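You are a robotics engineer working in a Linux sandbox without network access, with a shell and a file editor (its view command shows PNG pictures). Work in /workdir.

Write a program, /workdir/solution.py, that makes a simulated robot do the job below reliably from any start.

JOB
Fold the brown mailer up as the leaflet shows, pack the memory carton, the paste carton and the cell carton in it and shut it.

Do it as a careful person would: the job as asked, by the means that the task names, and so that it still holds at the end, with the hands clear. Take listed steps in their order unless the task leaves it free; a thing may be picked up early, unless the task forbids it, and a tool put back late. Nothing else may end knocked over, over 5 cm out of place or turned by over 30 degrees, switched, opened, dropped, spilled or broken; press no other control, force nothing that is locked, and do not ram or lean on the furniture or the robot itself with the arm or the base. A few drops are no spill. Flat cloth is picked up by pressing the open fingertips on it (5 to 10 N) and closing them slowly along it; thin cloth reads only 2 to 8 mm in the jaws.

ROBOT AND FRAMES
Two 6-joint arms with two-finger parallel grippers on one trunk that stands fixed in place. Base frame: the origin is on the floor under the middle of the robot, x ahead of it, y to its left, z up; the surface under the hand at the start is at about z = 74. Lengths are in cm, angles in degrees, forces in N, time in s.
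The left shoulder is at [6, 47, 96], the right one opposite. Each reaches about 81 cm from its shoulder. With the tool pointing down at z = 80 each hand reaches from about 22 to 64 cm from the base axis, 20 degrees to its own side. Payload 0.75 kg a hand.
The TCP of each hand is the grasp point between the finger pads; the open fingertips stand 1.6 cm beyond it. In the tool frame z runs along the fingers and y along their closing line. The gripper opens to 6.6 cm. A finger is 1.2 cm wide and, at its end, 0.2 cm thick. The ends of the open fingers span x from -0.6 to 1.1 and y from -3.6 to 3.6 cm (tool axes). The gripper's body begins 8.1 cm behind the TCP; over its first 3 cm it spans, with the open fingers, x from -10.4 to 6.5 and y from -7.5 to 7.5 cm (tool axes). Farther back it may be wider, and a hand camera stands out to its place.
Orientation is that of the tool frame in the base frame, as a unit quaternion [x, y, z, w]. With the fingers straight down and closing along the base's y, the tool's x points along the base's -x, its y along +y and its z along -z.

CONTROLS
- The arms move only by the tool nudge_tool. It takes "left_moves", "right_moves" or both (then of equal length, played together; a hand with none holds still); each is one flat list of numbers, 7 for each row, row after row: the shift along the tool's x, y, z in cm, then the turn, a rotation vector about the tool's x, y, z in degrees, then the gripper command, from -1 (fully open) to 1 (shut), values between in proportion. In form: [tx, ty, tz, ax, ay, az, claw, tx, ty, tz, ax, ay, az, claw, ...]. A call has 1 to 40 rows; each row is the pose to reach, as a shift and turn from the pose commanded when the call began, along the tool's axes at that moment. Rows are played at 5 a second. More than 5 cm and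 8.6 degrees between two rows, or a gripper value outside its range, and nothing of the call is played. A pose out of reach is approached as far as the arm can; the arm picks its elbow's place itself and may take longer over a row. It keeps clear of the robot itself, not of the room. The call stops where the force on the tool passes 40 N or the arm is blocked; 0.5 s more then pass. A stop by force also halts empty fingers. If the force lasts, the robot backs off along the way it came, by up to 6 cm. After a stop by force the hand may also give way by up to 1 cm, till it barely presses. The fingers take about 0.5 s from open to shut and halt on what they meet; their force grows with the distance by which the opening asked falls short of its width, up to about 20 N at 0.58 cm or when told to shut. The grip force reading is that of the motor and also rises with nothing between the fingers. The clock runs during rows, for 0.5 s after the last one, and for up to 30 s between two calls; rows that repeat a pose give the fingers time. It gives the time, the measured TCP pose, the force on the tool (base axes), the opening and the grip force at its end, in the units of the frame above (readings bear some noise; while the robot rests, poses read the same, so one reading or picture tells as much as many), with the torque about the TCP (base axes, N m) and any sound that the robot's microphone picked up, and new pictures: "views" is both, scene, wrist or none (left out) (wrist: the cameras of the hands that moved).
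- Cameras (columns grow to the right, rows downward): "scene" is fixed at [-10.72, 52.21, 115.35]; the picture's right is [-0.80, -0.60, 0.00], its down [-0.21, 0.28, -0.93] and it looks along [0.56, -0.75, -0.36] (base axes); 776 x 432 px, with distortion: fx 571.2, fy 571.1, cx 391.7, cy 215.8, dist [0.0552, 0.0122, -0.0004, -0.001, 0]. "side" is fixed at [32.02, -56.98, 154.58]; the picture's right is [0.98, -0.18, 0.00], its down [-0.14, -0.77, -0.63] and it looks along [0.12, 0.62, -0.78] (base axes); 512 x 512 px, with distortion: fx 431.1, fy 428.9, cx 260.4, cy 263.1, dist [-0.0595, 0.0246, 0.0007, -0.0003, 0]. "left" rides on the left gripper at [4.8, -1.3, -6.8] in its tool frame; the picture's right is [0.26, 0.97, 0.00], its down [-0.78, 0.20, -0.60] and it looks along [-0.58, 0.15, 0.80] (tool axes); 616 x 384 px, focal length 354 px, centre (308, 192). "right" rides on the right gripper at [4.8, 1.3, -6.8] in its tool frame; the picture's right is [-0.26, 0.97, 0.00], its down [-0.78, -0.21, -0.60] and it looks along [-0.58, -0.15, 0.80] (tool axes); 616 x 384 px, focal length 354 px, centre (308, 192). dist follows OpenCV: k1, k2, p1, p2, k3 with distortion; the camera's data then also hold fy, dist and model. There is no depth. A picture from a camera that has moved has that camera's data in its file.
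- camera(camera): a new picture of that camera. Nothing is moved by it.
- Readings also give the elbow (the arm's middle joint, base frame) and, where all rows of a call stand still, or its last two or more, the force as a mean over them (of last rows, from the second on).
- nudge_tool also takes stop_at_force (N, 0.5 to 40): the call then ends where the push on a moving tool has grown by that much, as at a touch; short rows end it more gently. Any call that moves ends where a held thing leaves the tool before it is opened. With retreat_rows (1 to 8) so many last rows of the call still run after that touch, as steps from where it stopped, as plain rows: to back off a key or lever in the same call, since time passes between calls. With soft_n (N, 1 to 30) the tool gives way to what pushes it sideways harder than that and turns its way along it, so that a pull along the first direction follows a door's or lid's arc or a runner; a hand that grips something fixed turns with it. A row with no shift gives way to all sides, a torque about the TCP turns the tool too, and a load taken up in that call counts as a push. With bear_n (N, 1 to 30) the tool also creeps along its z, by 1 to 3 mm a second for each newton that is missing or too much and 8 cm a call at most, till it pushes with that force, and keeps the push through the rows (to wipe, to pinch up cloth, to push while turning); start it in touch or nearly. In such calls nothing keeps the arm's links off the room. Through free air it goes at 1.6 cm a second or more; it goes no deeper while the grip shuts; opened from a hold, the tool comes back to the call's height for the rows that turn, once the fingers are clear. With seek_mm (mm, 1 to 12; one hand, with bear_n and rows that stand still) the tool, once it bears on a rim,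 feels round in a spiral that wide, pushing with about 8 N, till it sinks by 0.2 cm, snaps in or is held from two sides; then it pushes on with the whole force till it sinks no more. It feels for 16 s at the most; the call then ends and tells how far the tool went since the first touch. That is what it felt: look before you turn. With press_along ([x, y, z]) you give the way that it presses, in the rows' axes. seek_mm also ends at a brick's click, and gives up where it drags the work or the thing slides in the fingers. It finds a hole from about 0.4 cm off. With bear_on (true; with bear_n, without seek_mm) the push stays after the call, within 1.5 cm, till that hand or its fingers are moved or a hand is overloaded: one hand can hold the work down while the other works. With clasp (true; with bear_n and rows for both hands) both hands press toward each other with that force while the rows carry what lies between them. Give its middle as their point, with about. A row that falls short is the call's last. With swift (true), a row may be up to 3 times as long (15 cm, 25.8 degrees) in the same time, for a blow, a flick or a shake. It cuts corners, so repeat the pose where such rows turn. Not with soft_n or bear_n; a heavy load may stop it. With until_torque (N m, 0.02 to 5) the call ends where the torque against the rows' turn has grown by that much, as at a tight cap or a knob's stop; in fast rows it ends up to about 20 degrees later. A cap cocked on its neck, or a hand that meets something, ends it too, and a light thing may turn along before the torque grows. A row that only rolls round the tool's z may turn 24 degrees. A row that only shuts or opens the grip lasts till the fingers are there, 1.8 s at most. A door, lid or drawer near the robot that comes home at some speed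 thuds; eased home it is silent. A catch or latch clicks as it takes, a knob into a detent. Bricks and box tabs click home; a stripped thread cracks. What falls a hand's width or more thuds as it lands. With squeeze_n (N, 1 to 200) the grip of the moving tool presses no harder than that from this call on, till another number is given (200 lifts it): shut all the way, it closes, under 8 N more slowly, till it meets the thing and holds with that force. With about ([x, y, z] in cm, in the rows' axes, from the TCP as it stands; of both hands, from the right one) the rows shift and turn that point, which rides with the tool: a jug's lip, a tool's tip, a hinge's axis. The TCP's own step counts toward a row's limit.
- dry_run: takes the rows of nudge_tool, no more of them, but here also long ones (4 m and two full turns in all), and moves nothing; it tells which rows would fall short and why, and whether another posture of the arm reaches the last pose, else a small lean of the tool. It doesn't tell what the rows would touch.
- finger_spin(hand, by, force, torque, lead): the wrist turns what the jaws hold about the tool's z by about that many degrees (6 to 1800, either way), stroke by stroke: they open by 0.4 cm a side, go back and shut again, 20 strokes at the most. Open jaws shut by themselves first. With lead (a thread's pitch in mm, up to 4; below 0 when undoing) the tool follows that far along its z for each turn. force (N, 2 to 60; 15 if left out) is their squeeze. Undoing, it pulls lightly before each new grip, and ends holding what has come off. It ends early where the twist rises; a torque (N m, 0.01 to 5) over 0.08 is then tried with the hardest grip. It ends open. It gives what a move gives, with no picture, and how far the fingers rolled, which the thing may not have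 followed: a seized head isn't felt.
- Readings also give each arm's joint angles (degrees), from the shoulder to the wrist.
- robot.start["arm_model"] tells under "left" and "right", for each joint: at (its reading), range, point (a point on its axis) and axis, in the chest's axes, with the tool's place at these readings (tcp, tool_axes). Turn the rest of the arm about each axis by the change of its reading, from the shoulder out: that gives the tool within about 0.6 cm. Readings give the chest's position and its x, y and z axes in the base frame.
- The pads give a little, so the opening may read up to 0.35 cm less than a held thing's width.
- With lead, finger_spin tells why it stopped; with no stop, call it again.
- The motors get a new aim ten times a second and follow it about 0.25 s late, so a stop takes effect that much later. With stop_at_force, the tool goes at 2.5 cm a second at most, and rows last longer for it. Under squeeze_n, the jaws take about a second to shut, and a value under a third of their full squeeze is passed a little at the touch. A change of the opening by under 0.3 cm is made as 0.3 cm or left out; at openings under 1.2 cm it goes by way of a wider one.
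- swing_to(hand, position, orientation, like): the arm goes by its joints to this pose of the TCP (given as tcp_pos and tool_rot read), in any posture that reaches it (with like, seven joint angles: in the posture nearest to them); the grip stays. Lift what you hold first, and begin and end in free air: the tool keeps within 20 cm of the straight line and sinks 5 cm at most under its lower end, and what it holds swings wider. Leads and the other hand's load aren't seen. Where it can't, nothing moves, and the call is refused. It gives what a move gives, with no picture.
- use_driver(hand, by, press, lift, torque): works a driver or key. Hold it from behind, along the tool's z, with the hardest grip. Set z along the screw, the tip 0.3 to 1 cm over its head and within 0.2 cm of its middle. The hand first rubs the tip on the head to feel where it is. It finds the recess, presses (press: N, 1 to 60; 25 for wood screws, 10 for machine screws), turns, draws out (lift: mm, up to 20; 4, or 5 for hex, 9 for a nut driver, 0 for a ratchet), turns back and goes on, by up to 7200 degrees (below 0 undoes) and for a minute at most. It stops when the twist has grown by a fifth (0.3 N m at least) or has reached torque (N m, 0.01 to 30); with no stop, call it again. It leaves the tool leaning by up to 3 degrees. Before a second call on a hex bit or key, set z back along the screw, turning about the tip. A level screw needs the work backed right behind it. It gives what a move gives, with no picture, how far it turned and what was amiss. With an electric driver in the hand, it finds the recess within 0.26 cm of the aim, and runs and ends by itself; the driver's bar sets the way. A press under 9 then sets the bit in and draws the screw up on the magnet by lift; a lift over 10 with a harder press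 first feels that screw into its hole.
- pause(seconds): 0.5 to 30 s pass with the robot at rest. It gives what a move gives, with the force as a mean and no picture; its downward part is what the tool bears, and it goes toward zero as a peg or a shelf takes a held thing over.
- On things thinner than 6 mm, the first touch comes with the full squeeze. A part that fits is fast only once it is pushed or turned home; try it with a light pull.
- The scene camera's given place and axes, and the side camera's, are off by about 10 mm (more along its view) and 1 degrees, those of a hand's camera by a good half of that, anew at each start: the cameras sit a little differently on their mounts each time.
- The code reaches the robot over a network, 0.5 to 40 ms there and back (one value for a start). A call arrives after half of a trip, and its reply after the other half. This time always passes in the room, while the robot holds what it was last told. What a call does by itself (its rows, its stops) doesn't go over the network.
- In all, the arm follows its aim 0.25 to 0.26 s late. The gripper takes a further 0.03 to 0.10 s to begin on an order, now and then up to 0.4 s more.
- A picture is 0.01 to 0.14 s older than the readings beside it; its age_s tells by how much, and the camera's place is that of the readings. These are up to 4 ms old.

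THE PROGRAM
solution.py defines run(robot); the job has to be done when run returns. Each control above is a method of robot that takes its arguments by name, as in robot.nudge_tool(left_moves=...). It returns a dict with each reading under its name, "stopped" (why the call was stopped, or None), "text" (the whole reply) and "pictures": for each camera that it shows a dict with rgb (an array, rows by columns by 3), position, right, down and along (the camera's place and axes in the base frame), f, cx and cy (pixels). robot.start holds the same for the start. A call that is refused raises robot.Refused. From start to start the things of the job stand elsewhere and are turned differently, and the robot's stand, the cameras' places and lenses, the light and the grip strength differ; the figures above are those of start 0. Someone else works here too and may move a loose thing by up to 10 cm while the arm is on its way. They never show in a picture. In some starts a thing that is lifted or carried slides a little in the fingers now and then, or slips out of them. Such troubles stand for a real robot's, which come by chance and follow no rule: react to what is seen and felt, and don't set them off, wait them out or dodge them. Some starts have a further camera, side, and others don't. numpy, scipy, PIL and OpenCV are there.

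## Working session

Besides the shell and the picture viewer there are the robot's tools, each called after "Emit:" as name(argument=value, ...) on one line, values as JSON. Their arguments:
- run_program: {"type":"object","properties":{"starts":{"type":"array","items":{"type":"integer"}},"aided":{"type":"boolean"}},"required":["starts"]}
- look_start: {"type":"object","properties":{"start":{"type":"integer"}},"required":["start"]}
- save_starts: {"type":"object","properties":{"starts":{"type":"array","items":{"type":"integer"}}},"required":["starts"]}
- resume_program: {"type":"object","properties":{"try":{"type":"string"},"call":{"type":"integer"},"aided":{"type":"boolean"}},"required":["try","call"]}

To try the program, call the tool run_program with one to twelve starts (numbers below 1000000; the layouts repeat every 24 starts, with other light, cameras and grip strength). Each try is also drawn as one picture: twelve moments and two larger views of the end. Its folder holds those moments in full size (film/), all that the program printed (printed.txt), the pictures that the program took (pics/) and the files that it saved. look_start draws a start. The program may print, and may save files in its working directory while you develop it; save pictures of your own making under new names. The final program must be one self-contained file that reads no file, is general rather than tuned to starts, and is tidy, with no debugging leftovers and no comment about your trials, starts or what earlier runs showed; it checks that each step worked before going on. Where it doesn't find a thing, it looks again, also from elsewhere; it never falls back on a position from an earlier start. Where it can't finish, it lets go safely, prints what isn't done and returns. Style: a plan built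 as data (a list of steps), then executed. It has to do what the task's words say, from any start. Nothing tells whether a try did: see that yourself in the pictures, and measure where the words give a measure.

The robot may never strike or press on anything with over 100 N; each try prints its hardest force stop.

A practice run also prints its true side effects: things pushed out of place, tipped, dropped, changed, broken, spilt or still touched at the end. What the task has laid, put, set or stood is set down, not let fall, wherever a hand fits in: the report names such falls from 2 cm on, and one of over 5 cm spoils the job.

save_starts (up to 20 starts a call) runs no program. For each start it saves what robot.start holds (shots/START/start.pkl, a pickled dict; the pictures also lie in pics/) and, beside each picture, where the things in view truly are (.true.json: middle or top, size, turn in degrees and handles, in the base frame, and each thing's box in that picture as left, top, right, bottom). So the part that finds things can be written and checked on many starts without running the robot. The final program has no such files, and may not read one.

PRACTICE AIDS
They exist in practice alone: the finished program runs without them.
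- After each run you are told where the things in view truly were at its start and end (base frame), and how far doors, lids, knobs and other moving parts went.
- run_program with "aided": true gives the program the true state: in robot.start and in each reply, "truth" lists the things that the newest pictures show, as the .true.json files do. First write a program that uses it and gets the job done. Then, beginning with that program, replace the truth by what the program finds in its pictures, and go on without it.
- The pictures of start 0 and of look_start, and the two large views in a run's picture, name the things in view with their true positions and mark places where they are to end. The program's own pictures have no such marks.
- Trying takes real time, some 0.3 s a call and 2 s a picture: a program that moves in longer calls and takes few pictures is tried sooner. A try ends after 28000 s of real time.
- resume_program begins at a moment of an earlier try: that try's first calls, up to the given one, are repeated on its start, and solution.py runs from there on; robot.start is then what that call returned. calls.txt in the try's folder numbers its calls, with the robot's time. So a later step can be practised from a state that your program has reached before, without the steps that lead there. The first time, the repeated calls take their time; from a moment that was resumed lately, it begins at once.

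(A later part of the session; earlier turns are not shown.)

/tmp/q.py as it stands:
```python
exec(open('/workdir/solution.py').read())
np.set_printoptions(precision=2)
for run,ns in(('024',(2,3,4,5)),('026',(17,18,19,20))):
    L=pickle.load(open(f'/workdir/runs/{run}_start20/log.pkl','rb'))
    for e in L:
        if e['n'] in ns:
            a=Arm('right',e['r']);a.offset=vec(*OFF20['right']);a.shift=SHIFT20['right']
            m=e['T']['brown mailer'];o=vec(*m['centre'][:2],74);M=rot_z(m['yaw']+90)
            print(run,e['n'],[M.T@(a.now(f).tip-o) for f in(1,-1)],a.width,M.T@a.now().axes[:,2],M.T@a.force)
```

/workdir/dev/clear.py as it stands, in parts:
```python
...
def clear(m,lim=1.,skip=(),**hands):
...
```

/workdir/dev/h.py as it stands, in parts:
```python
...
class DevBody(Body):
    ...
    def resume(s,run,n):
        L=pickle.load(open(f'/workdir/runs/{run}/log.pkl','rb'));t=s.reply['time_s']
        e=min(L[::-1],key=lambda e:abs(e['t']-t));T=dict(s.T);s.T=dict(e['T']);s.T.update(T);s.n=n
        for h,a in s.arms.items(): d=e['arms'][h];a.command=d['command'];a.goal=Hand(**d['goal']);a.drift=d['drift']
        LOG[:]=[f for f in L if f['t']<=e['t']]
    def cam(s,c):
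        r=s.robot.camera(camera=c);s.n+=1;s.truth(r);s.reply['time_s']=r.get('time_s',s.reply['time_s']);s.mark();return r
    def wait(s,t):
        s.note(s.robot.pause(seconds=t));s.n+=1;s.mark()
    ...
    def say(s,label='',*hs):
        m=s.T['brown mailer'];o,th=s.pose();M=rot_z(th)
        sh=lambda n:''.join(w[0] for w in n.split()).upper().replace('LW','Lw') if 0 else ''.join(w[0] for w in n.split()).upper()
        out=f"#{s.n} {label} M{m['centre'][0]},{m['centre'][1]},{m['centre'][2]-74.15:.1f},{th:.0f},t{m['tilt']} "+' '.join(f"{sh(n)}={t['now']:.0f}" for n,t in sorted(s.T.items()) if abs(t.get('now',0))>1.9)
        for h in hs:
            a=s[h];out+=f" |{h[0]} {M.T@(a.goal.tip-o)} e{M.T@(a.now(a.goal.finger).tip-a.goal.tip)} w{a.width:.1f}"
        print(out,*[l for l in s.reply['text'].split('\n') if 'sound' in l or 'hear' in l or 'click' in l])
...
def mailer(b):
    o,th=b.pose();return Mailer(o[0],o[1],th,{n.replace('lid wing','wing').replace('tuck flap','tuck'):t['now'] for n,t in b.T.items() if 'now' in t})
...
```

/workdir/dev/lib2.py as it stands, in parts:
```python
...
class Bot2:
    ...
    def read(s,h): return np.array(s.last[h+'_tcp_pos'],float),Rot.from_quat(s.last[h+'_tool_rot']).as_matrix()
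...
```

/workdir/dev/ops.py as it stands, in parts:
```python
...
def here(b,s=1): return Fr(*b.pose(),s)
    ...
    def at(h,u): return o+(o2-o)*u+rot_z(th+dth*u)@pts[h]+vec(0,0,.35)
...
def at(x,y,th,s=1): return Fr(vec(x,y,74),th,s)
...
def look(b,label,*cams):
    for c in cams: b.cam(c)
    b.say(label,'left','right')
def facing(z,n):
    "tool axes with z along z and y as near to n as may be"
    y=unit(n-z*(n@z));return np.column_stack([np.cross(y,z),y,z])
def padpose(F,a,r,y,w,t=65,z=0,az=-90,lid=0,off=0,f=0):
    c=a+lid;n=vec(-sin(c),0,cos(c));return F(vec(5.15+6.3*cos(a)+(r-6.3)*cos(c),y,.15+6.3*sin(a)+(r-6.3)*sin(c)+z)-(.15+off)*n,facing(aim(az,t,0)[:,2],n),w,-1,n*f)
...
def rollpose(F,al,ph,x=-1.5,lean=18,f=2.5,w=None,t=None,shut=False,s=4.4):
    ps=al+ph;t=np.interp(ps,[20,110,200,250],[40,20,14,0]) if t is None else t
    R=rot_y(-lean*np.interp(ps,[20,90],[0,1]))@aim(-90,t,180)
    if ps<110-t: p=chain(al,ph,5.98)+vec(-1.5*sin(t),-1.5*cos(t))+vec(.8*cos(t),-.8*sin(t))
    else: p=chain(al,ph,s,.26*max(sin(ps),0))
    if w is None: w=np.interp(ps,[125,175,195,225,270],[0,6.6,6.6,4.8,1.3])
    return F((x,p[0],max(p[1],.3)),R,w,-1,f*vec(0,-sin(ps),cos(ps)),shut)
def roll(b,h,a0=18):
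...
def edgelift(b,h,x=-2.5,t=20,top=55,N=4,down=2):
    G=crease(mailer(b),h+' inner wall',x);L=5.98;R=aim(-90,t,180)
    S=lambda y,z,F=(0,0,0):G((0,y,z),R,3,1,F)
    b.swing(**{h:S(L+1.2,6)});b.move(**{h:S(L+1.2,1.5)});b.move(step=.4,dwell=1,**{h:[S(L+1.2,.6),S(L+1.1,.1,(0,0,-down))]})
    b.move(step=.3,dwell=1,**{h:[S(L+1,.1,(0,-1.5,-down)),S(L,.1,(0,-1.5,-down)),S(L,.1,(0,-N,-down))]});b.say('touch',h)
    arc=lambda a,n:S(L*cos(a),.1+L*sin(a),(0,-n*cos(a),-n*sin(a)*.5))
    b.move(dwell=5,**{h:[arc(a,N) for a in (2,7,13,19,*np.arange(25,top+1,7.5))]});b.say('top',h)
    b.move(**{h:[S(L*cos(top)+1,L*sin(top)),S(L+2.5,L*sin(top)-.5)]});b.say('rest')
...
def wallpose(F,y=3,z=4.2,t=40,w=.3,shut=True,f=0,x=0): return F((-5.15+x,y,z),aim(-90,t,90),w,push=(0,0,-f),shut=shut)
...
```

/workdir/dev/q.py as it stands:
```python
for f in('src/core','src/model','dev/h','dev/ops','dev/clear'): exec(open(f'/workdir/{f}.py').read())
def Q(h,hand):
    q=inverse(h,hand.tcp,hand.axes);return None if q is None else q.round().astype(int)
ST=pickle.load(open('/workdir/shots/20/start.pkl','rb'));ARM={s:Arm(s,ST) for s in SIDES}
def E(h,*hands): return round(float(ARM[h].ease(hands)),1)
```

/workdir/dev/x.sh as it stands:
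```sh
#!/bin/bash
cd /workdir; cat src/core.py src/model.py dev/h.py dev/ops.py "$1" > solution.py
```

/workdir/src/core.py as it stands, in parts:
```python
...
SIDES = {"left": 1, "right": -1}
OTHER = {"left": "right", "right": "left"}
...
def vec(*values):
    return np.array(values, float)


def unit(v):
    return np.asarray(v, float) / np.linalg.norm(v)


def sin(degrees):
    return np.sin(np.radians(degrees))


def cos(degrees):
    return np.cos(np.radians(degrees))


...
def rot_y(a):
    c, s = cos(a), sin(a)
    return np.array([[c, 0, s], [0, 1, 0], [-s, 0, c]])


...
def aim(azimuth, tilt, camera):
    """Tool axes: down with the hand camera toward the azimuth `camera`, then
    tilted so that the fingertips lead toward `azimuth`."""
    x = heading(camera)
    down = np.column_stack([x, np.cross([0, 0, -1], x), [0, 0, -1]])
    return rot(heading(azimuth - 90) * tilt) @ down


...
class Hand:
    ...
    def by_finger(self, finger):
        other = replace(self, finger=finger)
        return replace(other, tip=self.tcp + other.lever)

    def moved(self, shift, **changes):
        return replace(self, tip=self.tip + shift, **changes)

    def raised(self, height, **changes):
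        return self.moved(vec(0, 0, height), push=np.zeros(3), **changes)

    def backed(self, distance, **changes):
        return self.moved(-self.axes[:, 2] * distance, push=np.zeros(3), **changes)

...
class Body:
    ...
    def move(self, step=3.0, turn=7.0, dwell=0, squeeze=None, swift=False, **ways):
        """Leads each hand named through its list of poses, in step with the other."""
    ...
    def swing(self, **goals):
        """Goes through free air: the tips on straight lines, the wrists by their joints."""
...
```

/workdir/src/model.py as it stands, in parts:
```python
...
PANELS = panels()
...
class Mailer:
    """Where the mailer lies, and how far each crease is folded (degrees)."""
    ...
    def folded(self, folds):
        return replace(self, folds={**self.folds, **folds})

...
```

Emit:
resume_program(try="049_start20", call=46, aided=true)

```text
start 20: the program ran to its end; ended at 229 s after 62 calls; force stops 0; side effects: wj mailer front is still touched; picture: runs/050_start20/film.png
truly, at the start (base frame, cm): brown mailer middle [34.5, -7.5, 74.1], turned -103.0 degrees; memory carton middle [42.7, 19.2, 74.8], turned -171.0 degrees; brown mailer inside top [34.9, -7.6, 74.3], turned -103.0 degrees; paste carton middle [67.5, 13.2, 74.9], turned 131.0 degrees; cell carton middle [48.7, 9.3, 74.8], turned 88.0 degrees; brown mailer back wall middle [42.6, -9.3, 74.1], turned to -0.0 degrees (shut 90.0, open 0.0); brown mailer front wall middle [26.5, -5.7, 74.1], turned to 0.0 degrees (shut 90.0, open 0.0); brown mailer right outer wall middle [31.9, -19.3, 74.1], turned to -0.0 degrees (shut 90.0, open 0.0); brown mailer right back ear middle [40.1, -19.8, 74.1], turned to 0.0 degrees (shut 90.0, open 0.0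); brown mailer right front ear middle [24.2, -16.3, 74.1], turned to -0.0 degrees (shut 90.0, open 0.0); brown mailer right wall top middle [31.2, -22.7, 74.1], turned to -0.0 degrees (shut 90.0, open 0.0); brown mailer left outer wall middle [37.1, 4.2, 74.1], turned to -0.0 degrees (shut 90.0, open 0.0); brown mailer left back ear middle [44.8, 1.2, 74.1], turned to 0.0 degrees (shut 90.0, open 0.0); brown mailer left front ear middle [28.9, 4.7, 74.1], turned to -0.0 degrees (shut 90.0, open 0.0); brown mailer lid middle [50.6, -11.1, 74.1], turned to -0.0 degrees (shut 90.0, open 0.0); brown mailer right inner wall middle [30.4, -26.0, 74.1], turned to -0.0 degrees (shut 90.0, open 0.0)
truly, at the end (base frame, cm): brown mailer middle [43.2, -10.1, 74.2], turned -88.0 degrees; memory carton middle [42.7, 19.2, 74.8], turned -171.0 degrees; brown mailer inside top [43.6, -10.1, 74.3], turned -88.0 degrees; paste carton middle [67.5, 13.2, 74.9], turned 131.0 degrees; cell carton middle [51.7, 8.5, 74.8], turned 86.0 degrees; brown mailer front wall middle [38.0, -10.3, 77.3], turned to 88.5 degrees (shut 90.0, open 0.0); brown mailer left front ear middle [39.9, -1.6, 77.2], turned to 87.6 degrees (shut 90.0, open 0.0); brown mailer right lid wing middle [49.9, -19.8, 85.3], turned to 4.7 degrees (shut 90.0, open 0.0); brown mailer left outer wall middle [42.7, 1.9, 74.2], turned to 0.1 degrees (shut 90.0, open 0.0); brown mailer right back ear middle [47.9, -20.0, 77.5], turned to 45.3 degrees (shut 90.0, open 0.0); brown mailer back wall middle [49.1, -9.9, 77.2], turned to 76.4 degrees (shut 90.0, open 0.0); brown mailer left back ear middle [47.5, 0.5, 77.4], turned to 32.1 degrees (shut 90.0, open 0.0); brown mailer right front ear middle [40.6, -18.8, 77.2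], turned to 88.1 degrees (shut 90.0, open 0.0); brown mailer lid middle [49.7, -9.8, 85.3], turned to 15.2 degrees (shut 90.0, open 0.0); brown mailer left wall top middle [42.6, 5.4, 74.2], turned to 0.9 degrees (shut 90.0, open 0.0); brown mailer right wall top middle [43.8, -25.6, 74.2], turned to 1.0 degrees (shut 90.0, open 0.0)
truly, parts that move: brown mailer back wall turns from 90 (shut) to 0 (open) degrees: -0 at the start, -0 to 91.8 on the way, 76.4 at the end; brown mailer front wall turns from 90 (shut) to 0 (open) degrees: 0 at the start, 0 to 141 on the way, 88.5 at the end; brown mailer right outer wall turns from 90 (shut) to 0 (open) degrees: -0 at the start, -0 to 0.3 on the way, 0.1 at the end; brown mailer right back ear turns from 90 (shut) to 0 (open) degrees: 0 at the start, 0 to 80.3 on the way, 45.3 at the end; brown mailer right front ear turns from 90 (shut) to 0 (open) degrees: -0 at the start, -11 to 154.2 on the way, 88.1 at the end; brown mailer right wall top turns from 90 (shut) to 0 (open) degrees: -0 at the start, -0 to 1.3 on the way, 1 at the end; brown mailer left outer wall turns from 90 (shut) to 0 (open) degrees: -0 at the start, -0.1 to 1.7 on the way, 0.1 at the end; brown mailer left back ear turns from 90 (shut) to 0 (open) degrees: 0 at the start, -1.3 to 53.6 on the way, 32.1 at the end
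#52 over M42.4,-10.8,0.1,-3,t1 BW=35 FW=30 L=27 RBE=26 RFE=25 |l [ 0.9 13.4  0.3] e[-0.2  0.1  0. ] w0.0 |r [-4.1 -5.9  8.5] e[-1.4  0.1 -0.3] w4.0
#54 rest M42.4,-10.8,-0.1,-3,t0 BW=35 FW=30 L=27 RBE=14 RFE=25 |l [ 0.9 13.4  0.3] e[-0.2  0.1  0. ] w0.0 |r [  8.9 -15.9  12.4] e[-0.4  0.2 -0.2] w4.0
#60 over M42.5,-10.8,-0.1,-2,t0 BW=76 FW=141 LFE=-9 LWT=2 L=16 RBE=14 RFE=-11 |l [ 1.  13.4  0.3] e[-0.1  0.2 -0. ] w0.0 |r [-1.5  5.   3.4] e[0.3 0.2 0.2] w0.0
#62 rest M42.5,-10.8,-0.1,-2,t0 BW=76 FW=84 LWT=2 L=16 RBE=14 |l [ 1.  13.4  0.3] e[-0.1  0.2 -0. ] w0.0 |r [-7.9  5.1  9.9] e[-0.1 -0.  -0.2] w0.0
#68 wallpinch M42.5,-10.7,-0.1,-2,t0 BW=76 FW=87 LWT=2 L=16 RBE=14 |r [-5.1 -3.1  4.2] e[-0.3  0.3  0.1] w0.2
#73 over M43.0,-11.6,0.0,-7,t0 BW=82 FW=88 LBE=54 LLW=12 L=18 RBE=14 |l [1.8 7.6 1.9] e[ 2.7  2.3 -0. ] w0.0 |r [-5.5 -2.7  4.2] e[ 0.1 -0.1  0.1] w0.3
#75 rest M42.9,-11.6,0.0,-6,t0 BW=76 FW=88 LBE=32 L=18 RBE=14
#79 over M42.9,-11.5,0.0,-6,t0 BW=76 FW=88 LBE=32 LFE=153 L=16 RBE=14 |l [-3.   6.5  1.9] e[-0.3 -0.3 -0. ] w0.0 |r [-5.4 -2.7  4.2] e[ 0.  -0.2  0.1] w0.3
#81 rest M42.9,-11.5,0.0,-6,t0 BW=76 FW=88 LBE=32 LFE=88 L=16 RBE=14
#90 wallpinch M42.7,-10.9,0.0,-1,t0 BW=74 FW=88 LBE=32 LFE=88 L=16 RBE=14 |l [-5.2  3.   4.2] e[-0.1 -0.  -0.2] w0.2
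#94 over M42.7,-10.9,0.0,-2,t0 BW=74 FW=88 LBE=32 LFE=88 L=16 RBE=14 RFE=154 |l [-5.2  2.9  4.2] e[-0.1  0.  -0.2] w0.2 |r [-2.9 -6.6  1.9] e[-0.5  0.3  0. ] w0.0
#96 rest M42.7,-10.9,0.0,-2,t0 BW=74 FW=88 LBE=32 LFE=88 L=16 RBE=14 RFE=88
#100 over M43.5,-9.9,-0.1,5,t0 BW=78 FW=88 LBE=32 LFE=88 L=16 RBE=80 RFE=88 RLW=18 |l [-5.7  2.6  4.2] e[ 0.4  0.4 -0.2] w0.3 |r [ 1.3 -7.8  1.9] e[ 1.6 -1.6  0.5] w0.0
#102 rest M43.5,-9.9,0.0,4,t0 BW=75 FW=88 LBE=32 LFE=88 L=16 RBE=45 RFE=88 RLW=5
#106 pushed M43.2,-10.1,0.0,2,t0 BW=92 FW=89 LBE=32 LFE=88 L=15 RBE=45 RFE=88 RLW=5 |l [-5.5  2.5  4.2] e[ 0.3  0.5 -0.2] w0.2 |r [ 3.7 -5.7 12.5] e[-0.3  0.1 -0.2] w5.5
#108 upright M43.2,-10.1,0.0,2,t0 BW=76 FW=88 LBE=32 LFE=88 L=15 RBE=45 RFE=88 RLW=5
```

View /workdir/runs/050_start20/film.png

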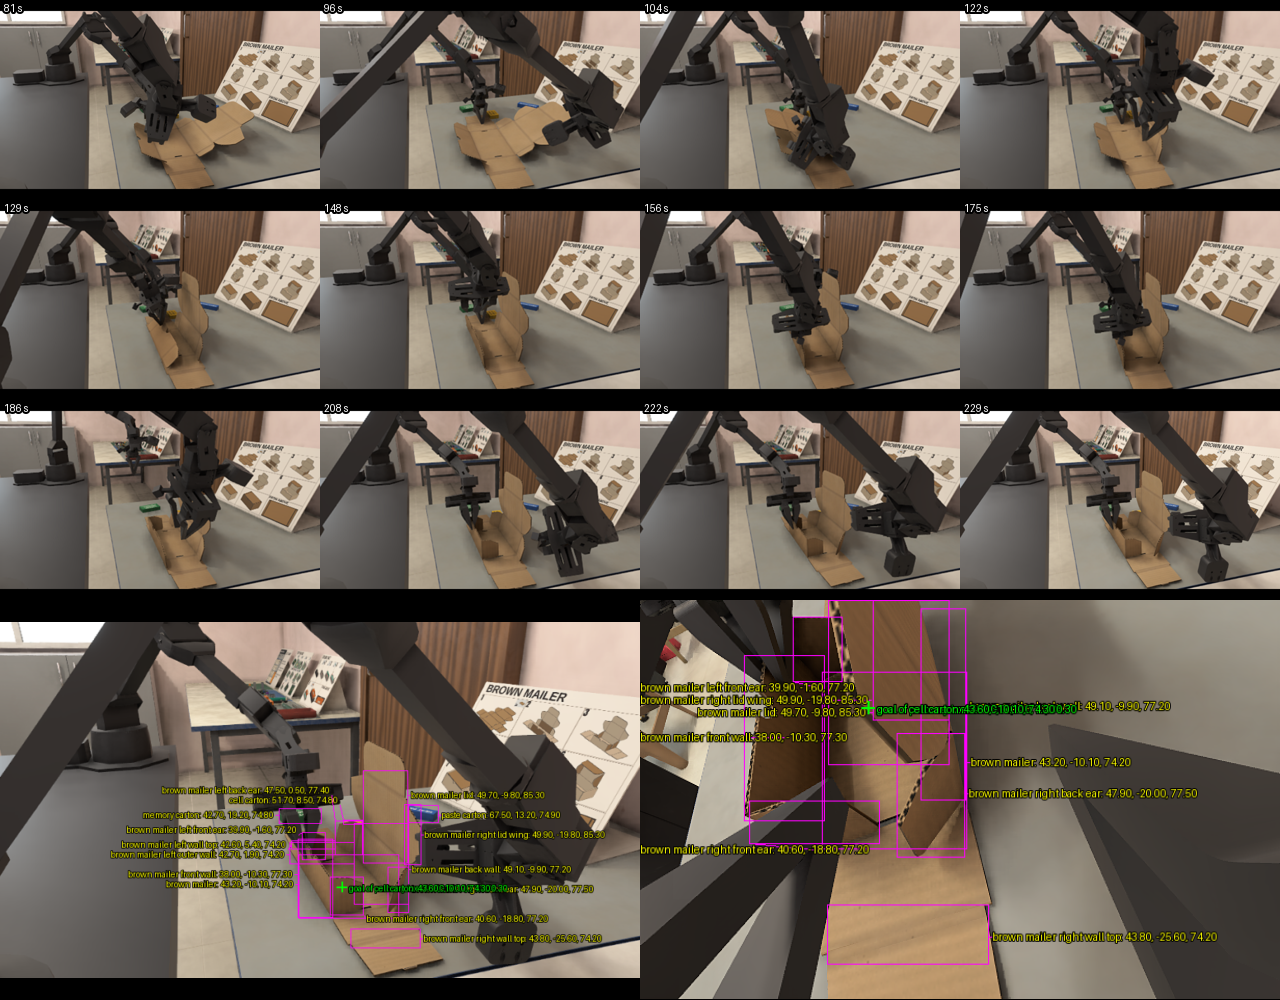

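```bash
cd /workdir; cat runs/050_start20/calls.txt | tail -64; ls runs/050_start20/pics; cat dev/clear.py
```

```text
45 88.2 s nudge_tool
46 90.3 s nudge_tool
47 95.7 s nudge_tool
48 97.6 s nudge_tool
49 103.9 s nudge_tool
50 114.4 s pause
51 114.4 s camera
52 114.4 s camera
53 117.7 s nudge_tool
54 117.7 s camera
55 121.9 s nudge_tool
56 124.8 s nudge_tool
57 125.9 s nudge_tool
58 128.8 s nudge_tool
59 139.3 s pause
60 139.4 s camera
61 141.3 s nudge_tool
62 141.3 s camera
63 142.4 s nudge_tool
64 148.0 s nudge_tool
65 149.1 s nudge_tool
66 150.0 s nudge_tool
67 151.5 s nudge_tool
68 152.6 s nudge_tool
69 154.5 s nudge_tool
70 155.8 s nudge_tool
71 157.1 s nudge_tool
72 163.6 s nudge_tool
73 163.6 s camera
74 165.9 s nudge_tool
75 165.9 s camera
76 167.1 s nudge_tool
77 168.4 s nudge_tool
78 174.9 s nudge_tool
79 174.9 s camera
80 177.3 s nudge_tool
81 177.3 s camera
82 178.4 s nudge_tool
83 180.3 s nudge_tool
84 182.8 s nudge_tool
85 186.4 s nudge_tool
86 189.5 s nudge_tool
87 190.6 s nudge_tool
88 191.6 s nudge_tool
89 193.1 s nudge_tool
90 194.2 s nudge_tool
91 196.7 s nudge_tool
92 198.0 s nudge_tool
93 204.6 s nudge_tool
94 204.6 s camera
95 206.9 s nudge_tool
96 206.9 s camera
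97 208.2 s nudge_tool
98 209.6 s nudge_tool
99 216.1 s nudge_tool
100 216.1 s camera
101 218.4 s nudge_tool
102 218.4 s camera
103 222.1 s nudge_tool
104 223.4 s nudge_tool
105 226.9 s nudge_tool
106 226.9 s camera
107 229.0 s nudge_tool
108 229.0 s camera
071_left.json
071_left.png
072_right.json
072_right.png
074_right.json
074_right.png
083_left.json
083_left.png
085_right.json
085_right.png
098_left.json
098_left.png
101_left.json
101_left.png
106_left.json
106_left.png
108_left.json
108_left.png
123_right.json
123_right.png
125_right.json
125_right.png
130_right.json
130_right.png
132_right.json
132_right.png
137_right.json
137_right.png
139_scene.json
139_scene.png
# offline clearance + drawing; exec after core/model
def _box(x,y,z,n=1.2):
    g=[np.linspace(a,b,max(2,int(abs(b-a)/n)+1)) for a,b in(x,y,z)];P=np.stack(np.meshgrid(*g,indexing='ij'),-1).reshape(-1,3)
    return P[np.any([(P[:,i]==g[i][0])|(P[:,i]==g[i][-1]) for i in range(3)],0)]
def gparts(side,h):
    parts={};w=h.width/2
    for s in(1,-1):
        for nm,Z in(('tip',np.arange(1.6,-.5,-.4)),('fin',np.arange(-.8,-8.1,-.6))):
            P=[]
            for z in Z:
                f=lambda v:np.interp(-z,[-1.6,2.09,5.5,8.1],v)
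                for x in np.linspace(f([-.17,-1.49,-3,-3]),f([.8,1.59,3,3]),5):
                    for y in(f([0,0,0,0]),f([.26,1.74,2.6,2.8])): P.append((x,s*(w+y),z))
            parts[nm+'+-'[s<0]]=np.array(P)
    c=-1.3*SIDES[side]
    parts['rail']=_box((-2.2,2.2),(-7.5,7.5),(-10,-8.1));parts['body']=_box((-3.5,3.5),(-3.5,3.5),(-20,-8.1));parts['cube']=_box((3.5,6.4),(c-2.2,c+2.2),(-10,-6.8));parts['mount']=_box((-11,-3.5),(-3,3),(-14,-11))
    out={k:h.tcp+P@h.axes.T for k,P in parts.items()}
    q=inverse(side,h.tcp,h.axes)
    if q is not None:
        _,pts=forward(side,q,True);a,b=pts[3],pts[2];d=unit(b-a);u=unit(np.cross(d,[0,0,1]));v=np.cross(d,u)
        out['arm']=np.array([a+d*t+3*(u*cos(k)+v*sin(k)) for t in range(-2,30,2) for k in range(0,360,45)])
    return out
def pdist(m,name,P):
    R,o=m.frame(name);L=(P-o)@R;poly=np.array(PANELS[name][3],float);a=poly;b=np.roll(poly,-1,0);e=b-a
    t=np.clip(((L[:,None,:2]-a)*e).sum(2)/(e*e).sum(1),0,1);d=np.linalg.norm(L[:,None,:2]-a-t[...,None]*e,axis=2).min(1)
    cr=e[:,0]*(L[:,None,1]-a[:,1])-e[:,1]*(L[:,None,0]-a[:,0]);ins=(cr>=-1e-9).all(1)|(cr<=1e-9).all(1);d[ins]=0
    z=L[:,2]-.15;D=np.hypot(d,z)-.15
    if ins.any() and z[ins].min()<-.15 and z[ins].max()>.15 and np.abs(z[ins]).min()<.45: return -min(-z[ins].min(),z[ins].max())-.15
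    return D.min()
def clear(m,lim=1.,skip=(),**hands):
    out=[];G={s:gparts(s,h) for s,h in hands.items()}
    for s,g in G.items():
        for k,P in g.items():
            if not k.startswith('tip') and P[:,2].min()-74<lim: out.append((P[:,2].min()-74,s[0]+k,'table'))
            for n in PANELS:
                if k.startswith('tip') and n in skip: continue
                d=pdist(m,n,P)
                if d<(lim if k[:3] not in('tip','fin') else .3): out.append((d,s[0]+k,''.join(w[0] for w in n.split()).upper() if n not in('floor','tuck') and 'wing' not in n else n))
    if len(G)==2:
        from scipy.spatial import cKDTree
        for k,P in G['left'].items():
            for j,Q_ in G['right'].items():
                d=cKDTree(P).query(Q_)[0].min()
                if d<2.5: out.append((d,'l'+k,'r'+j))
    return ' '.join(f'{a}/{b}:{d:.1f}' for d,a,b in sorted(out)[:6])
def draw(m,views=((200,30),(270,10),(180,89)),size=330,span=46,label='',**hands):
    ims=[]
    for az,el in views:
        f=-(heading(az+m.turn)*cos(el)+vec(0,0,sin(el)));r=unit(np.cross(f,[0,0,1]));d=np.cross(f,r);c=m.origin+vec(0,0,8);im=np.full((size,size,3),255,np.uint8)
        pr=lambda P:(np.c_[(P-c)@r,(P-c)@d]*size/span+size/2).astype(np.int32);it=[]
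        for n in PANELS:
            P=m.outline(n);sh=.6+.4*abs(m.frame(n)[0][:,2]@unit(vec(.3,.5,.8)));it.append((((P-c)@f).mean(),pr(P),(90*sh,160*sh,220*sh)))
        for s,h in hands.items():
            g=gparts(s,h)
            for k in'+-': g['fin'+k]=np.vstack([g['fin'+k],g.pop('tip'+k)])
            for k,P in g.items(): it.append((((P-c)@f).mean(),cv2.convexHull(pr(P))[:,0],(200,120,90) if s=='left' else (110,170,110)))
        for _,p,col in sorted(it,key=lambda t:-t[0]):
            o=im.copy();cv2.fillPoly(o,[p],col);im=cv2.addWeighted(o,.7,im,.3,0);cv2.polylines(im,[p],True,(0,0,0))
        cv2.putText(im,label,(3,14),0,.45,(0,0,200));ims.append(im)
    return np.hstack(ims)
```

```bash
cd /workdir
sed -i "s/parts\['rail'\]=_box((-2.2,2.2)/parts['rail']=_box((-3,3)/" dev/clear.py
cat >> dev/ops.py <<'E'
def earpose(F,end,a,t=58,f=0,cam=180,cx=5.5,off=.55,r=None):
    az=-90+(np.interp(a,[30,110],[0,18]) if end>0 else 0);r=np.interp(a,[30,100],[3.6,3]) if r is None else r
    return F((end*(cx-r*sin(a)+off*cos(a)),8.5+r*cos(a)+.3*sin(a),3.2),aim(az,t,az+270),push=f*vec(-end*cos(a),-sin(a),0))
E
cat > /tmp/t.py <<'E'
exec(open('dev/q.py').read())
for BW,L in((76,15),(90,0),(64,0)):
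  m=Mailer(43.2,-10.1,2,{'back wall':BW,'lid':L,'front wall':88,'right front ear':88,'left front ear':88,'left back ear':85});F=at(43.2,-10.1,2,-1)
  for a in(0,30,60,90,135):
    h=earpose(F,1,a,cx=5.3+3.2*cos(BW));print(BW,a,Q('right',h),E('right',h),clear(m.folded({'right back ear':a}),1.2,PANELS,right=h))
m=Mailer(43.2,-10.1,2,{'back wall':76,'lid':15,'front wall':88,'right front ear':88,'left front ear':88,'left back ear':85,'right back ear':85})
l=wallpose(at(43.2,-10.1,2))
for al,ph in((0,18),(40,22),(92,28),(92,60),(92,90),(91,120),(90,150),(90,175)):
    h=rollpose(F,al,ph);print(al,ph,Q('right',h),E('right',h),clear(m.folded({'right outer wall':al,'right wall top':ph/2,'right inner wall':ph/2}),1.2,PANELS,right=h,left=l))
E
python3 /tmp/t.py
```

```text
76 0 [  9  48  92  72  62 -44] 1.0 
76 30 [  9  46  97  74  61 -47] 1.0 
76 60 [ 12  43 105  85  55 -51] 1.0 
76 90 [ 15  41 111  96  50 -56] 1.0 
76 135 [ 19  41 111 104  46 -57] 1.0 rrail/right wing:1.1
90 0 [  9  47  94  73  62 -45] 1.0 
90 30 [  9  45  99  75  60 -48] 1.0 
90 60 [ 12  42 107  86  55 -53] 1.0 
90 90 [ 16  40 112  97  50 -57] 1.0 rrail/right wing:1.1
90 135 [ 20  40 113 106  46 -58] 1.0 rrail/right wing:0.4 rbody/right wing:0.9
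64 0 [  8  49  90  72  63 -42] 1.0 
64 30 [  9  47  95  74  61 -46] 1.0 
64 60 [ 12  43 104  84  55 -50] 1.0 
64 90 [ 15  41 109  95  50 -54] 1.0 
64 135 [ 19  41 109 103  45 -55] 1.0 
0 18 [  3  36 114  60  48 -48] 1.0 lfin-/FW:-0.1 lfin+/FW:0.2
40 22 [ 15  17 121  52  36 -32] 1.0 lfin-/FW:-0.1 lfin+/FW:0.2
92 28 [ 37  17 111  13  27  22] 1.0 lfin-/FW:-0.1 lfin+/FW:0.2
92 60 [ 39  20 111   8  25  27] 1.0 lfin-/FW:-0.1 lfin+/FW:0.2
92 90 [ 39  23 111   5  22  30] 1.0 lfin-/FW:-0.1 lfin+/FW:0.2 rmount/tuck:1.2
91 120 [ 40  27 110  -6  23  42] 1.0 lfin-/FW:-0.1 lfin+/FW:0.2 rmount/tuck:0.9
90 150 [ 43  30 107 -20  30  57] 1.0 lfin-/FW:-0.1 lfin+/FW:0.2 rmount/tuck:0.9
90 175 [ 44  31 106 -23  31  60] 1.0 lfin-/FW:-0.1 rfin+/RIW:0.2 lfin+/FW:0.2 rfin+/FW:0.3 rmount/tuck:1.0
```

```bash
cd /workdir; cat >> dev/ops.py <<'E'
def earfold(b,h,end,top=135,a0=0):
    m=mailer(b);F=here(b,SIDES[h]);cx=5.3+3.2*cos(m.folds['back wall' if end>0 else 'front wall']);S=lambda a,**k:earpose(F,end,a,cx=cx,**k)
    b.swing(**{h:S(0,r=8,off=2.).raised(4)});b.move(**{h:[S(0,r=7,off=1.8),S(0,off=1.5)]})
    b.move(step=1.2,dwell=20,**{h:[S(a,f=1.5) for a in (0,20,40,60,*np.linspace(75,top,5))]});look(b,'over',h)
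    b.move(step=1.2,**{h:[S(a) for a in(120,105,85,65)]+[S(65).backed(6)]});b.cam(h);b.say('rest')
E
cat > /tmp/j.py <<'E'
def job(b):
    b.resume('050_start20',108)
    earfold(b,'right',1);b.move(right=b['right'].goal.raised(6));edgelift(b,'right');roll(b,'right',a0=8)
E
dev/x.sh /tmp/j.py; python3 dev/fake2.py 20 050_start20 108 2>&1 | grep -v '^#' | tail
```

```text
FAKE ARMS 2.6 mount rail 5
```

Emit:
resume_program(try="050_start20", call=108, aided=true)

```text
start 20: the program ran to its end; ended at 264 s after 22 calls; force stops 1, the hardest at 40 N; side effects: wj mailer front is still touched; wj mailer right inner is still touched; picture: runs/051_start20/film.png
truly, at the start (base frame, cm): brown mailer middle [34.5, -7.5, 74.1], turned -103.0 degrees; memory carton middle [42.7, 19.2, 74.8], turned -171.0 degrees; brown mailer inside top [34.9, -7.6, 74.3], turned -103.0 degrees; paste carton middle [67.5, 13.2, 74.9], turned 131.0 degrees; cell carton middle [48.7, 9.3, 74.8], turned 88.0 degrees; brown mailer back wall middle [42.6, -9.3, 74.1], turned to -0.0 degrees (shut 90.0, open 0.0); brown mailer front wall middle [26.5, -5.7, 74.1], turned to 0.0 degrees (shut 90.0, open 0.0); brown mailer right outer wall middle [31.9, -19.3, 74.1], turned to -0.0 degrees (shut 90.0, open 0.0); brown mailer right back ear middle [40.1, -19.8, 74.1], turned to 0.0 degrees (shut 90.0, open 0.0); brown mailer right front ear middle [24.2, -16.3, 74.1], turned to -0.0 degrees (shut 90.0, open 0.0); brown mailer right wall top middle [31.2, -22.7, 74.1], turned to -0.0 degrees (shut 90.0, open 0.0); brown mailer left outer wall middle [37.1, 4.2, 74.1], turned to -0.0 degrees (shut 90.0, open 0.0); brown mailer left back ear middle [44.8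, 1.2, 74.1], turned to 0.0 degrees (shut 90.0, open 0.0); brown mailer left front ear middle [28.9, 4.7, 74.1], turned to -0.0 degrees (shut 90.0, open 0.0); brown mailer lid middle [50.6, -11.1, 74.1], turned to -0.0 degrees (shut 90.0, open 0.0); brown mailer right inner wall middle [30.4, -26.0, 74.1], turned to -0.0 degrees (shut 90.0, open 0.0)
truly, at the end (base frame, cm): brown mailer middle [43.3, -9.9, 74.1], turned -88.0 degrees; memory carton middle [42.7, 19.2, 74.8], turned -171.0 degrees; brown mailer inside top [43.7, -9.9, 74.3], turned -88.0 degrees; paste carton middle [67.5, 13.2, 74.9], turned 131.0 degrees; cell carton middle [51.7, 8.5, 74.8], turned 86.0 degrees; brown mailer front wall middle [38.1, -10.1, 77.3], turned to 89.2 degrees (shut 90.0, open 0.0); brown mailer right inner wall middle [43.7, -19.2, 80.3], turned to 12.4 degrees (shut 90.0, open 0.0); brown mailer left front ear middle [40.0, -1.5, 77.2], turned to 87.5 degrees (shut 90.0, open 0.0); brown mailer right front ear middle [40.7, -18.6, 77.2], turned to 88.1 degrees (shut 90.0, open 0.0); brown mailer right wall top middle [43.8, -22.4, 79.2], turned to 98.7 degrees (shut 90.0, open 0.0); brown mailer right outer wall middle [43.8, -20.7, 76.6], turned to 51.1 degrees (shut 90.0, open 0.0); brown mailer right back ear middle [48.3, -18.2, 77.9], turned to 91.4 degrees (shut 90.0, open 0.0); brown mailer left outer wall middle [42.8, 2.1, 74.2], turned to 0.8 degrees (shut 90.0, open 0.0); brown mailer right lid wing middle [52.9, -19.5, 84.6], turned to 4.7 degrees (shut 90.0, open 0.0); brown mailer back wall middle [50.0, -9.7, 76.9], turned to 61.2 degrees (shut 90.0, open 0.0); brown mailer left back ear middle [48.4, 0.7, 77.4], turned to 32.1 degrees (shut 90.0,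 open 0.0)
truly, parts that move: brown mailer back wall turns from 90 (shut) to 0 (open) degrees: -0 at the start, -0 to 91.8 on the way, 61.2 at the end; brown mailer front wall turns from 90 (shut) to 0 (open) degrees: 0 at the start, 0 to 141 on the way, 89.2 at the end; brown mailer right outer wall turns from 90 (shut) to 0 (open) degrees: -0 at the start, -0 to 68.4 on the way, 51.1 at the end; brown mailer right back ear turns from 90 (shut) to 0 (open) degrees: 0 at the start, 0 to 134.6 on the way, 91.4 at the end; brown mailer right front ear turns from 90 (shut) to 0 (open) degrees: -0 at the start, -11 to 154.2 on the way, 88.1 at the end; brown mailer right wall top turns from 90 (shut) to 0 (open) degrees: -0 at the start, -0 to 98.7 on the way, 98.7 at the end; brown mailer left outer wall turns from 90 (shut) to 0 (open) degrees: -0 at the start, -0.1 to 1.7 on the way, 0.8 at the end; brown mailer left back ear turns from 90 (shut) to 0 (open) degrees: 0 at the start, -1.3 to 53.6 on the way, 32.1 at the end
#112 over M43.2,-10.1,-0.1,2,t0 BW=62 FW=88 LBE=32 LFE=88 L=15 RBE=135 RFE=88 RLW=5 |l [-5.5  2.5  4.2] e[ 0.3  0.5 -0.2] w0.2 |r [ 3.5 -6.6  3.2] e[0.3 0.3 0.3] w0.0
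#114 rest M43.2,-10.1,0.0,2,t0 BW=62 FW=88 LBE=32 LFE=88 L=15 RBE=76 RFE=88 RLW=5
#119 touch M43.2,-10.1,-0.1,2,t0 BW=62 FW=89 LBE=32 LFE=88 L=15 RBE=76 RFE=88 RLW=5 |r [ -2.5 -21.8   0.2] e[-0.2  0.2 -0.1] w3.2
#120 top M43.3,-10.0,-0.1,2,t0 BW=62 FW=90 LBE=32 LFE=88 L=15 RBE=76 RFE=88 RIW=14 RLW=5 ROW=17 RWT=17 |r [ -2.6 -19.3   5.1] e[-0.3  0.6  0. ] w3.0
#121 rest M43.3,-10.0,0.0,2,t0 BW=62 FW=89 LBE=32 LFE=88 L=15 RBE=76 RFE=88 RLW=5 ROW=2 RWT=2
#126 up M43.3,-9.9,0.0,2,t0 BW=62 FW=89 LBE=32 LFE=88 L=15 RBE=78 RFE=88 RIW=11 RLW=5 ROW=68 RWT=50 |l [-5.6  2.3  4.2] e[ 0.4  0.6 -0.3] w0.2 |r [-1.5 -7.4 11.4] e[-0.2  0.2  0.1] w0.0
#129 level M43.3,-9.9,-0.1,2,t0 BW=62 FW=88 LBE=32 LFE=88 L=15 RBE=81 RFE=88 RIW=13 RLW=5 ROW=45 RWT=98 |l [-5.6  2.3  4.2] e[ 0.4  0.6 -0.3] w0.2 |r [-1.5 -3.8  6.9] e[-0.5  1.   1.8] w6.5
FAILED stopped in row 3 (right hand): the force on the tool passed its limit at 40 N (the readings are from after the stop); the commanded pose is now the measured one
#130 fail M43.3,-9.9,-0.1,2,t0 BW=61 FW=89 LBE=32 LFE=88 L=15 RBE=91 RFE=88 RIW=12 RLW=5 ROW=51 RWT=99 |l [-5.2  2.9  3.9] e[0. 0. 0.] w0.2 |r [-1.7 -5.3  7.9] e[0. 0. 0.] w6.4
```

```bash
cd /workdir
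cat >> dev/ops.py <<'E'
def backpose(F,a,f=0,y=6.3,off=0,w=None):
    r=np.interp(a,[35,85],[12.3,8.6]);be=np.interp(a,[35,90,140],[20,32,45]);w=np.interp(a,[40,90,130],[6.6,4.5,3]) if w is None else w
    e=vec(cos(a),0,sin(a));n=vec(-sin(a),0,cos(a));u=unit(vec(0,cos(be),0)+sin(be)*e-.07*n)
    return F(vec(5.15,y,.15)+r*e-(.15+off)*n,facing(-u,n),w,-1,n*f)
def backsweep(b,top=143,dwell=15,f=4,rest=84):
    m=mailer(b);F=here(b,-1);a0=m.folds['back wall']+m.folds['lid']/3;P=lambda *a,**k:backpose(F,*a,**k)
    b.swing(right=P(a0,0,16,2.).raised(4));b.move(right=[P(a0,0,15,2.),P(a0,0,6.3,2.),P(a0)]);b.say('fork','right')
    b.move(step=2,right=[P(a,np.interp(a,[a0,a0+25,110,140],[0,2,2.8,f])) for a in np.linspace(a0+8,top,2+int((top-a0)/9))]);b.wait(dwell);look(b,'over','left','right')
    b.move(right=[P(a,max(0,(a-rest)/25)) for a in np.linspace(top-5,rest,2+int((top-rest)/9))]+[P(rest,0,6.3,2),P(rest,0,16,2)]);look(b,'rest','right','scene')
E
cat > /tmp/t.py <<'E'
exec(open('dev/q.py').read())
F=at(42.4,-10.8,-2,-1);l=at(42.4,-10.8,-2)((1,13.5,.35),aim(-90,43,180))
for a in(26,35,50,70,90,110,130,143):
    m=Mailer(42.4,-10.8,-2,{'back wall':a,'front wall':30,'right front ear':15,'right back ear':15 if a<120 else 0})
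    h=backpose(F,a);print(a,Q('right',h),E('right',h),clear(m,1.5,PANELS,right=h,left=l))
h=backpose(F,26,0,15,2);print(Q('right',h),E('right',h),clear(m.folded({'back wall':26}),1.5,PANELS,right=h))
h=backpose(F,26,0,6.3,2);print(Q('right',h),E('right',h),clear(m.folded({'back wall':26}),1.5,PANELS,right=h))
E
python3 /tmp/t.py; cat runs/048_start20/printed.txt | tail -12
```

```text
26 [  9  78  36  82  96 131] -1.7 rfin+/right wing:0.2 rrail/table:1.1 lfin+/table:1.3
35 [  9  69  51  79  93 117] -0.1 rfin+/right wing:0.2 lfin+/table:1.3
50 [10 57 68 74 87 98] 1.0 rfin+/right wing:0.2 lfin+/table:1.3
70 [12 45 88 72 74 74] 1.0 rfin+/right wing:0.2 rfin+/L:0.3 lfin+/table:1.3
90 [ 16  36 104  77  58  50] 1.0 rfin+/right wing:0.2 rfin+/L:0.2 rrail/right wing:1.3 lfin+/table:1.3 rbody/right wing:1.3 rcube/right wing:1.4
110 [ 21  28 119  95  43  19] 1.0 rfin+/right wing:0.2 rfin+/L:0.2 rrail/right wing:1.1 rbody/right wing:1.2 lfin+/table:1.3 lrail/left wing:1.5
130 [ 28  27 132 136  40 -30] 0.7 rfin+/right wing:0.2 rfin+/L:0.2 rcube/tuck:1.1 rbody/right wing:1.1 rrail/right wing:1.2 lfin+/table:1.3
143 [ 34  33 137 160  52 -57] 0.2 rfin+/right wing:0.2 rfin+/L:0.2 rcube/tuck:0.6 rbody/right wing:1.1 rrail/right wing:1.2 lfin+/table:1.3
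[  0  81  33  78 104 129] -2.2 rrail/table:-0.7 rmount/table:0.3 rfin+/table:0.5
[  8  88  19  82  97 137] -3.3 rrail/table:-0.7 rmount/table:0.3 rfin+/table:0.5
#105 upright M43.2,-10.1,-0.1,2,t0 BW=53 FW=86 LFE=-3 LLW=-4 L=8 RBE=72 RFE=84
#110 touch M43.2,-10.1,-0.1,2,t0 BW=53 FW=86 LFE=-3 LLW=-4 L=8 RBE=72 RFE=84 |r [ -2.5 -21.8   0.2] e[-0.1  0.1 -0. ] w3.2
#111 top M43.2,-10.0,-0.1,2,t0 BW=53 FW=86 LFE=-3 LLW=-4 L=8 RBE=72 RFE=84 RIW=14 ROW=16 RWT=17 |r [ -2.5 -19.3   5. ] e[-0.4  0.6 -0.1] w3.0
#112 rest M43.2,-10.0,-0.1,2,t0 BW=53 FW=86 LFE=-3 LLW=-4 L=8 RBE=72 RFE=84 RWT=3
#117 up M43.2,-10.0,-0.1,2,t0 BW=53 FW=85 LFE=-3 LLW=-4 L=8 RBE=82 RFE=88 RIW=15 ROW=80 RWT=35 |l [-0.7  3.7  0.3] e[ 0.1  0.5 -0. ] w0.0 |r [-1.5 -6.8 11.2] e[-0.2  0.2  0. ] w0.0
#120 level M43.2,-10.0,-0.1,2,t0 BW=53 FW=85 LFE=-3 LLW=-4 L=8 RBE=87 RFE=88 RIW=32 ROW=84 RWT=66 |l [-0.7  3.7  0.3] e[ 0.1  0.5 -0. ] w0.0 |r [-1.5 -3.7  6.9] e[-0.4  0.3 -0.1] w6.6
#122 225 M43.2,-10.0,-0.1,2,t0 BW=53 FW=85 LFE=-3 LLW=-4 L=8 RBE=87 RFE=89 RIW=93 ROW=87 RWT=46 |l [-0.7  3.7  0.3] e[ 0.1  0.5 -0. ] w0.0 |r [-1.5 -4.9  3.7] e[ 0.1 -0.3  0. ] w4.8
#124 265 M43.2,-10.0,-0.1,2,t0 BW=54 FW=85 LFE=-3 LLW=-4 L=8 RBE=88 RFE=89 RIW=109 ROW=88 RWT=41 |l [-0.7  3.7  0.3] e[ 0.1  0.5 -0. ] w0.0 |r [-1.5 -7.6  2.1] e[0.1 1.5 1.2] w2.9
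#127 squeezed M43.2,-10.0,-0.1,2,t0 BW=54 FW=85 LFE=-3 LLW=-4 L=8 RBE=88 RFE=89 RIW=110 ROW=88 RWT=40 |l [-0.7  3.7  0.3] e[ 0.2  0.5 -0. ] w0.0 |r [-1.5 -8.   2.1] e[0.2 1.9 1.2] w2.9
#130 rest M43.2,-10.0,-0.1,2,t0 BW=54 FW=85 LFE=-3 LLW=-4 L=8 RBE=73 RFE=84 RIW=65 ROW=60 RWT=35 |l [-0.7  3.7  0.3] e[0.1 0.5 0. ] w0.0 |r [-3.7 -8.5  8.7] e[ 0.1  0.1 -0.1] w3.0
```

```bash
cd /workdir; cat >> dev/ops.py <<'E'
def backpose(F,a,f=0,y=None,off=0,w=4.,low=False):
    r=8.6 if low else np.interp(a,[30,88,114],[18,18.6,8.6]);y=np.interp(a,[60,90],[4,6.2]) if y is None else y
    return padpose(F,a,r,y,w,np.interp(a,[88,114,143],[65,58,56]),az=np.interp(a,[30,88,114,143],[-70,-92,-82,-80]),f=f,off=off)
def backsweep(b,top=143,dwell=15,f=4,rest=84):
    m=mailer(b);F=here(b,-1);a0=m.folds['back wall'];P=lambda *a,**k:backpose(F,*a,**k)
    b.swing(right=P(a0,0,12,2).raised(4));b.move(right=[P(a0,0,11,2),P(a0,0,4,2),P(a0+8)])
    b.move(step=2,right=[P(a,np.interp(a,[a0,a0+35,90,114,140],[0,1.3,1.3,2.8,f])) for a in np.linspace(a0+15,top,16)]);b.wait(dwell);look(b,'over','left','right')
    Q=lambda *a,**k:P(*a,low=True,**k)
    b.move(right=[Q(a,max(0,(a-rest)/25)) for a in np.linspace(top-5,rest,7)]+[Q(rest,0,6.2,2),Q(rest,0,16,2)]);look(b,'rest','right','scene')
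def edgelift(b,h,x=-2.5,t=20,top=85,N=4,down=2):
    F=here(b,SIDES[h]);L=21.8;R=aim(-90,t,180)
    S=lambda y,z,f=(0,0,0):F((x,y,z),R,3,1,f)
    b.swing(**{h:S(L+1.2,6)});b.move(**{h:S(L+1.2,1.5)});b.move(step=.4,dwell=1,**{h:[S(L+1.2,.6),S(L+1.1,.1,(0,0,-down))]})
    b.move(step=.3,dwell=1,**{h:[S(L+1,.1,(0,-1.5,-down)),S(L,.1,(0,-1.5,-down)),S(L,.1,(0,-N,-down))]})
    def arc(a,n):
        r=np.interp(a,[0,3,6,10,15,22,30,60],[12.98,12.96,12.9,12.75,12.5,12.2,12,11.8]);return S(8.82+r*cos(a),.1+r*sin(a),(0,-n*cos(a),-n*sin(a)*.5))
    b.move(dwell=5,**{h:[arc(a,N) for a in (1,3,6,10,15,22,*np.arange(30,top+1,11))]});look(b,'top',h)
    b.move(**{h:[arc(a,0).moved(F.M@vec(0,(top-a)/12,0)) for a in(top-15,top-30,top-45)]});g=b[h].goal;b.move(**{h:g.raised(4)});look(b,'rest',h)
def chain(A,B,C,s,out=0):
    d=lambda a:vec(cos(a),sin(a));ps=A+B+C
    return vec(8.82,.15)+6.31*d(A)+.69*d(A+B)+s*d(ps)+(.15+out)*d(ps-90)
def rollpose(F,A,B,C,x=-1.5,lean=14,f=2.5,w=None,shut=False,out=0):
    ps=A+B+C;t=np.interp(ps,[55,120,200,250],[45,32,14,0]);s=np.interp(ps,[55,140,200,270],[3.2,3.2,4,5.3])
    R=rot_y(-lean*np.interp(ps,[55,150],[0,1]))@aim(-90,t,180)
    p=chain(A,B,C,s,.26*max(sin(ps),0)+out)
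    if w is None: w=np.interp(ps,[125,170,195,225,270],[0,6,6,4.8,1.2])
    return F((x,p[0],max(p[1],.3)),R,w,-1,f*vec(0,-sin(ps),cos(ps)),shut)
def roll(b,h):
    m=mailer(b);F=here(b,SIDES[h]);S=lambda *a,**k:rollpose(F,*a,**k);o=OTHER[h];A,B,C=[m.folds[f'{h} {n}'] for n in('outer wall','wall top','inner wall')]
    g=S(A,B,C,f=0,out=1.5);out=F.M@vec(0,1,0);b.swing(**{h:g.moved(out*4).raised(6)});b.move(**{h:[g.moved(out*2).raised(1),g]})
    b.move(step=1.5,**{h:[S(A+(91-A)*u,B+8*u,C+8*u,f=1.5*u) for u in(0,.25,.5,.75,1)]});look(b,'up',h)
    b.move(step=1.5,**{h:[S(91,k,12) for k in(45,60,75,85)]});look(b,'level',o,h)
    b.move(step=1,**{h:[S(91,90,k) for k in(20,32,45)]});look(b,'225',o)
    b.move(step=1,**{h:[S(90,90,k) for k in(60,75,85)]});look(b,'265',o)
    b.move(dwell=4,**{h:S(90,90,90,f=0,w=1,shut=True)});look(b,'squeezed',o,'scene')
    g=replace(b[h].goal.by_finger(0),shut=False,width=3);b.move(**{h:[g,g,g.backed(7)]});look(b,'rest',o,h)
E
cat > /tmp/t.py <<'E'
exec(open('dev/q.py').read())
F=at(42.4,-10.8,-2,-1);l=at(42.4,-10.8,-2)((1,13.5,.35),aim(-90,43,180))
for a in(26,50,70,90,100,114,130,143):
    m=Mailer(42.4,-10.8,-2,{'back wall':a,'front wall':30,'right front ear':15,'right back ear':15 if a<120 else 0})
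    h=backpose(F,a);print(a,Q('right',h),E('right',h),clear(m,1.2,PANELS,right=h,left=l))
for a in(62,75,93):
    m=Mailer(42.4,-10.8,-2,{'back wall':a,'front wall':88,'right front ear':88,'right back ear':80})
    h=backpose(F,a,low=True,y=6.2);print(a,Q('right',h),E('right',h),clear(m,1.2,PANELS,right=h))
m=Mailer(43.2,-10.1,2,{'back wall':85,'front wall':88,'right front ear':88,'left front ear':88,'left back ear':85,'right back ear':85});F=at(43.2,-10.1,2,-1)
l=wallpose(at(43.2,-10.1,2))
for k in((35,10,0),(65,15,5),(91,20,8),(91,45,12),(91,85,12),(91,90,45),(90,90,85)):
    h=rollpose(F,*k);print(k,Q('right',h),E('right',h),clear(m.folded(dict(zip(('right outer wall','right wall top','right inner wall'),k))),1.2,PANELS,right=h,left=l))
E
python3 /tmp/t.py
```

```text
26 [ 16  51  74  89  45 125] 1.0 rfin+/tuck:-0.1 rfin+/L:-0.0 rfin+/right wing:0.2
50 [16 40 84 84 52 99] 1.0 rfin+/tuck:-0.4
70 [15 32 94 80 58 78] 1.0 rfin+/tuck:-0.5
90 [ 15  25 106  79  62  56] 1.0 
100 [ 17  25 115  86  55  36] 1.0 rfin+/right wing:0.1 rfin+/L:0.1
114 [ 19  31 120  98  48  10] 1.0 rfin+/right wing:0.3 rfin+/L:0.3 rbody/right wing:1.1
130 [ 21  31 124 104  47 -10] 1.0 
143 [ 22  33 126 108  47 -26] 1.0 
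62 [ 15  40 103  94  55  64] 1.0 rfin+/right wing:-0.8 rcube/right wing:1.0
75 [ 15  39 105  89  59  54] 1.0 rfin+/right wing:-1.2 rfin+/L:0.2 rcube/right wing:0.9
93 [ 15  36 109  87  59  37] 1.0 rfin+/right wing:0.1 rfin+/L:0.1 rcube/right wing:1.0
(35, 10, 0) [  7  28 115  62  53 -42] 1.0 rfin+/RIW:-0.5 lfin-/FW:-0.1 lfin+/FW:0.2 rfin-/RIW:0.2
(65, 15, 5) [ 17  21 115  57  45 -29] 1.0 lfin-/FW:-0.1 lfin+/FW:0.2
(91, 20, 8) [ 28  20 112  48  34 -13] 1.0 lfin-/FW:-0.1 lfin+/FW:0.2
(91, 45, 12) [ 32  21 113  37  26  -3] 1.0 lfin-/FW:-0.1 lfin+/FW:0.2
(91, 85, 12) [ 36  25 110  15  25  20] 1.0 lfin-/FW:-0.1 lfin+/FW:0.2 rmount/tuck:0.7
(91, 90, 45) [ 41  30 105  -7  30  43] 1.0 lfin-/FW:-0.1 rmount/tuck:0.1 lfin+/FW:0.2
(90, 90, 85) [ 42  33 103 -16  34  53] 1.0 lfin-/FW:-0.1 rmount/L:-0.0 rmount/tuck:0.0 rfin-/ROW:0.2 rfin-/RWT:0.2 rfin+/FW:0.2
```

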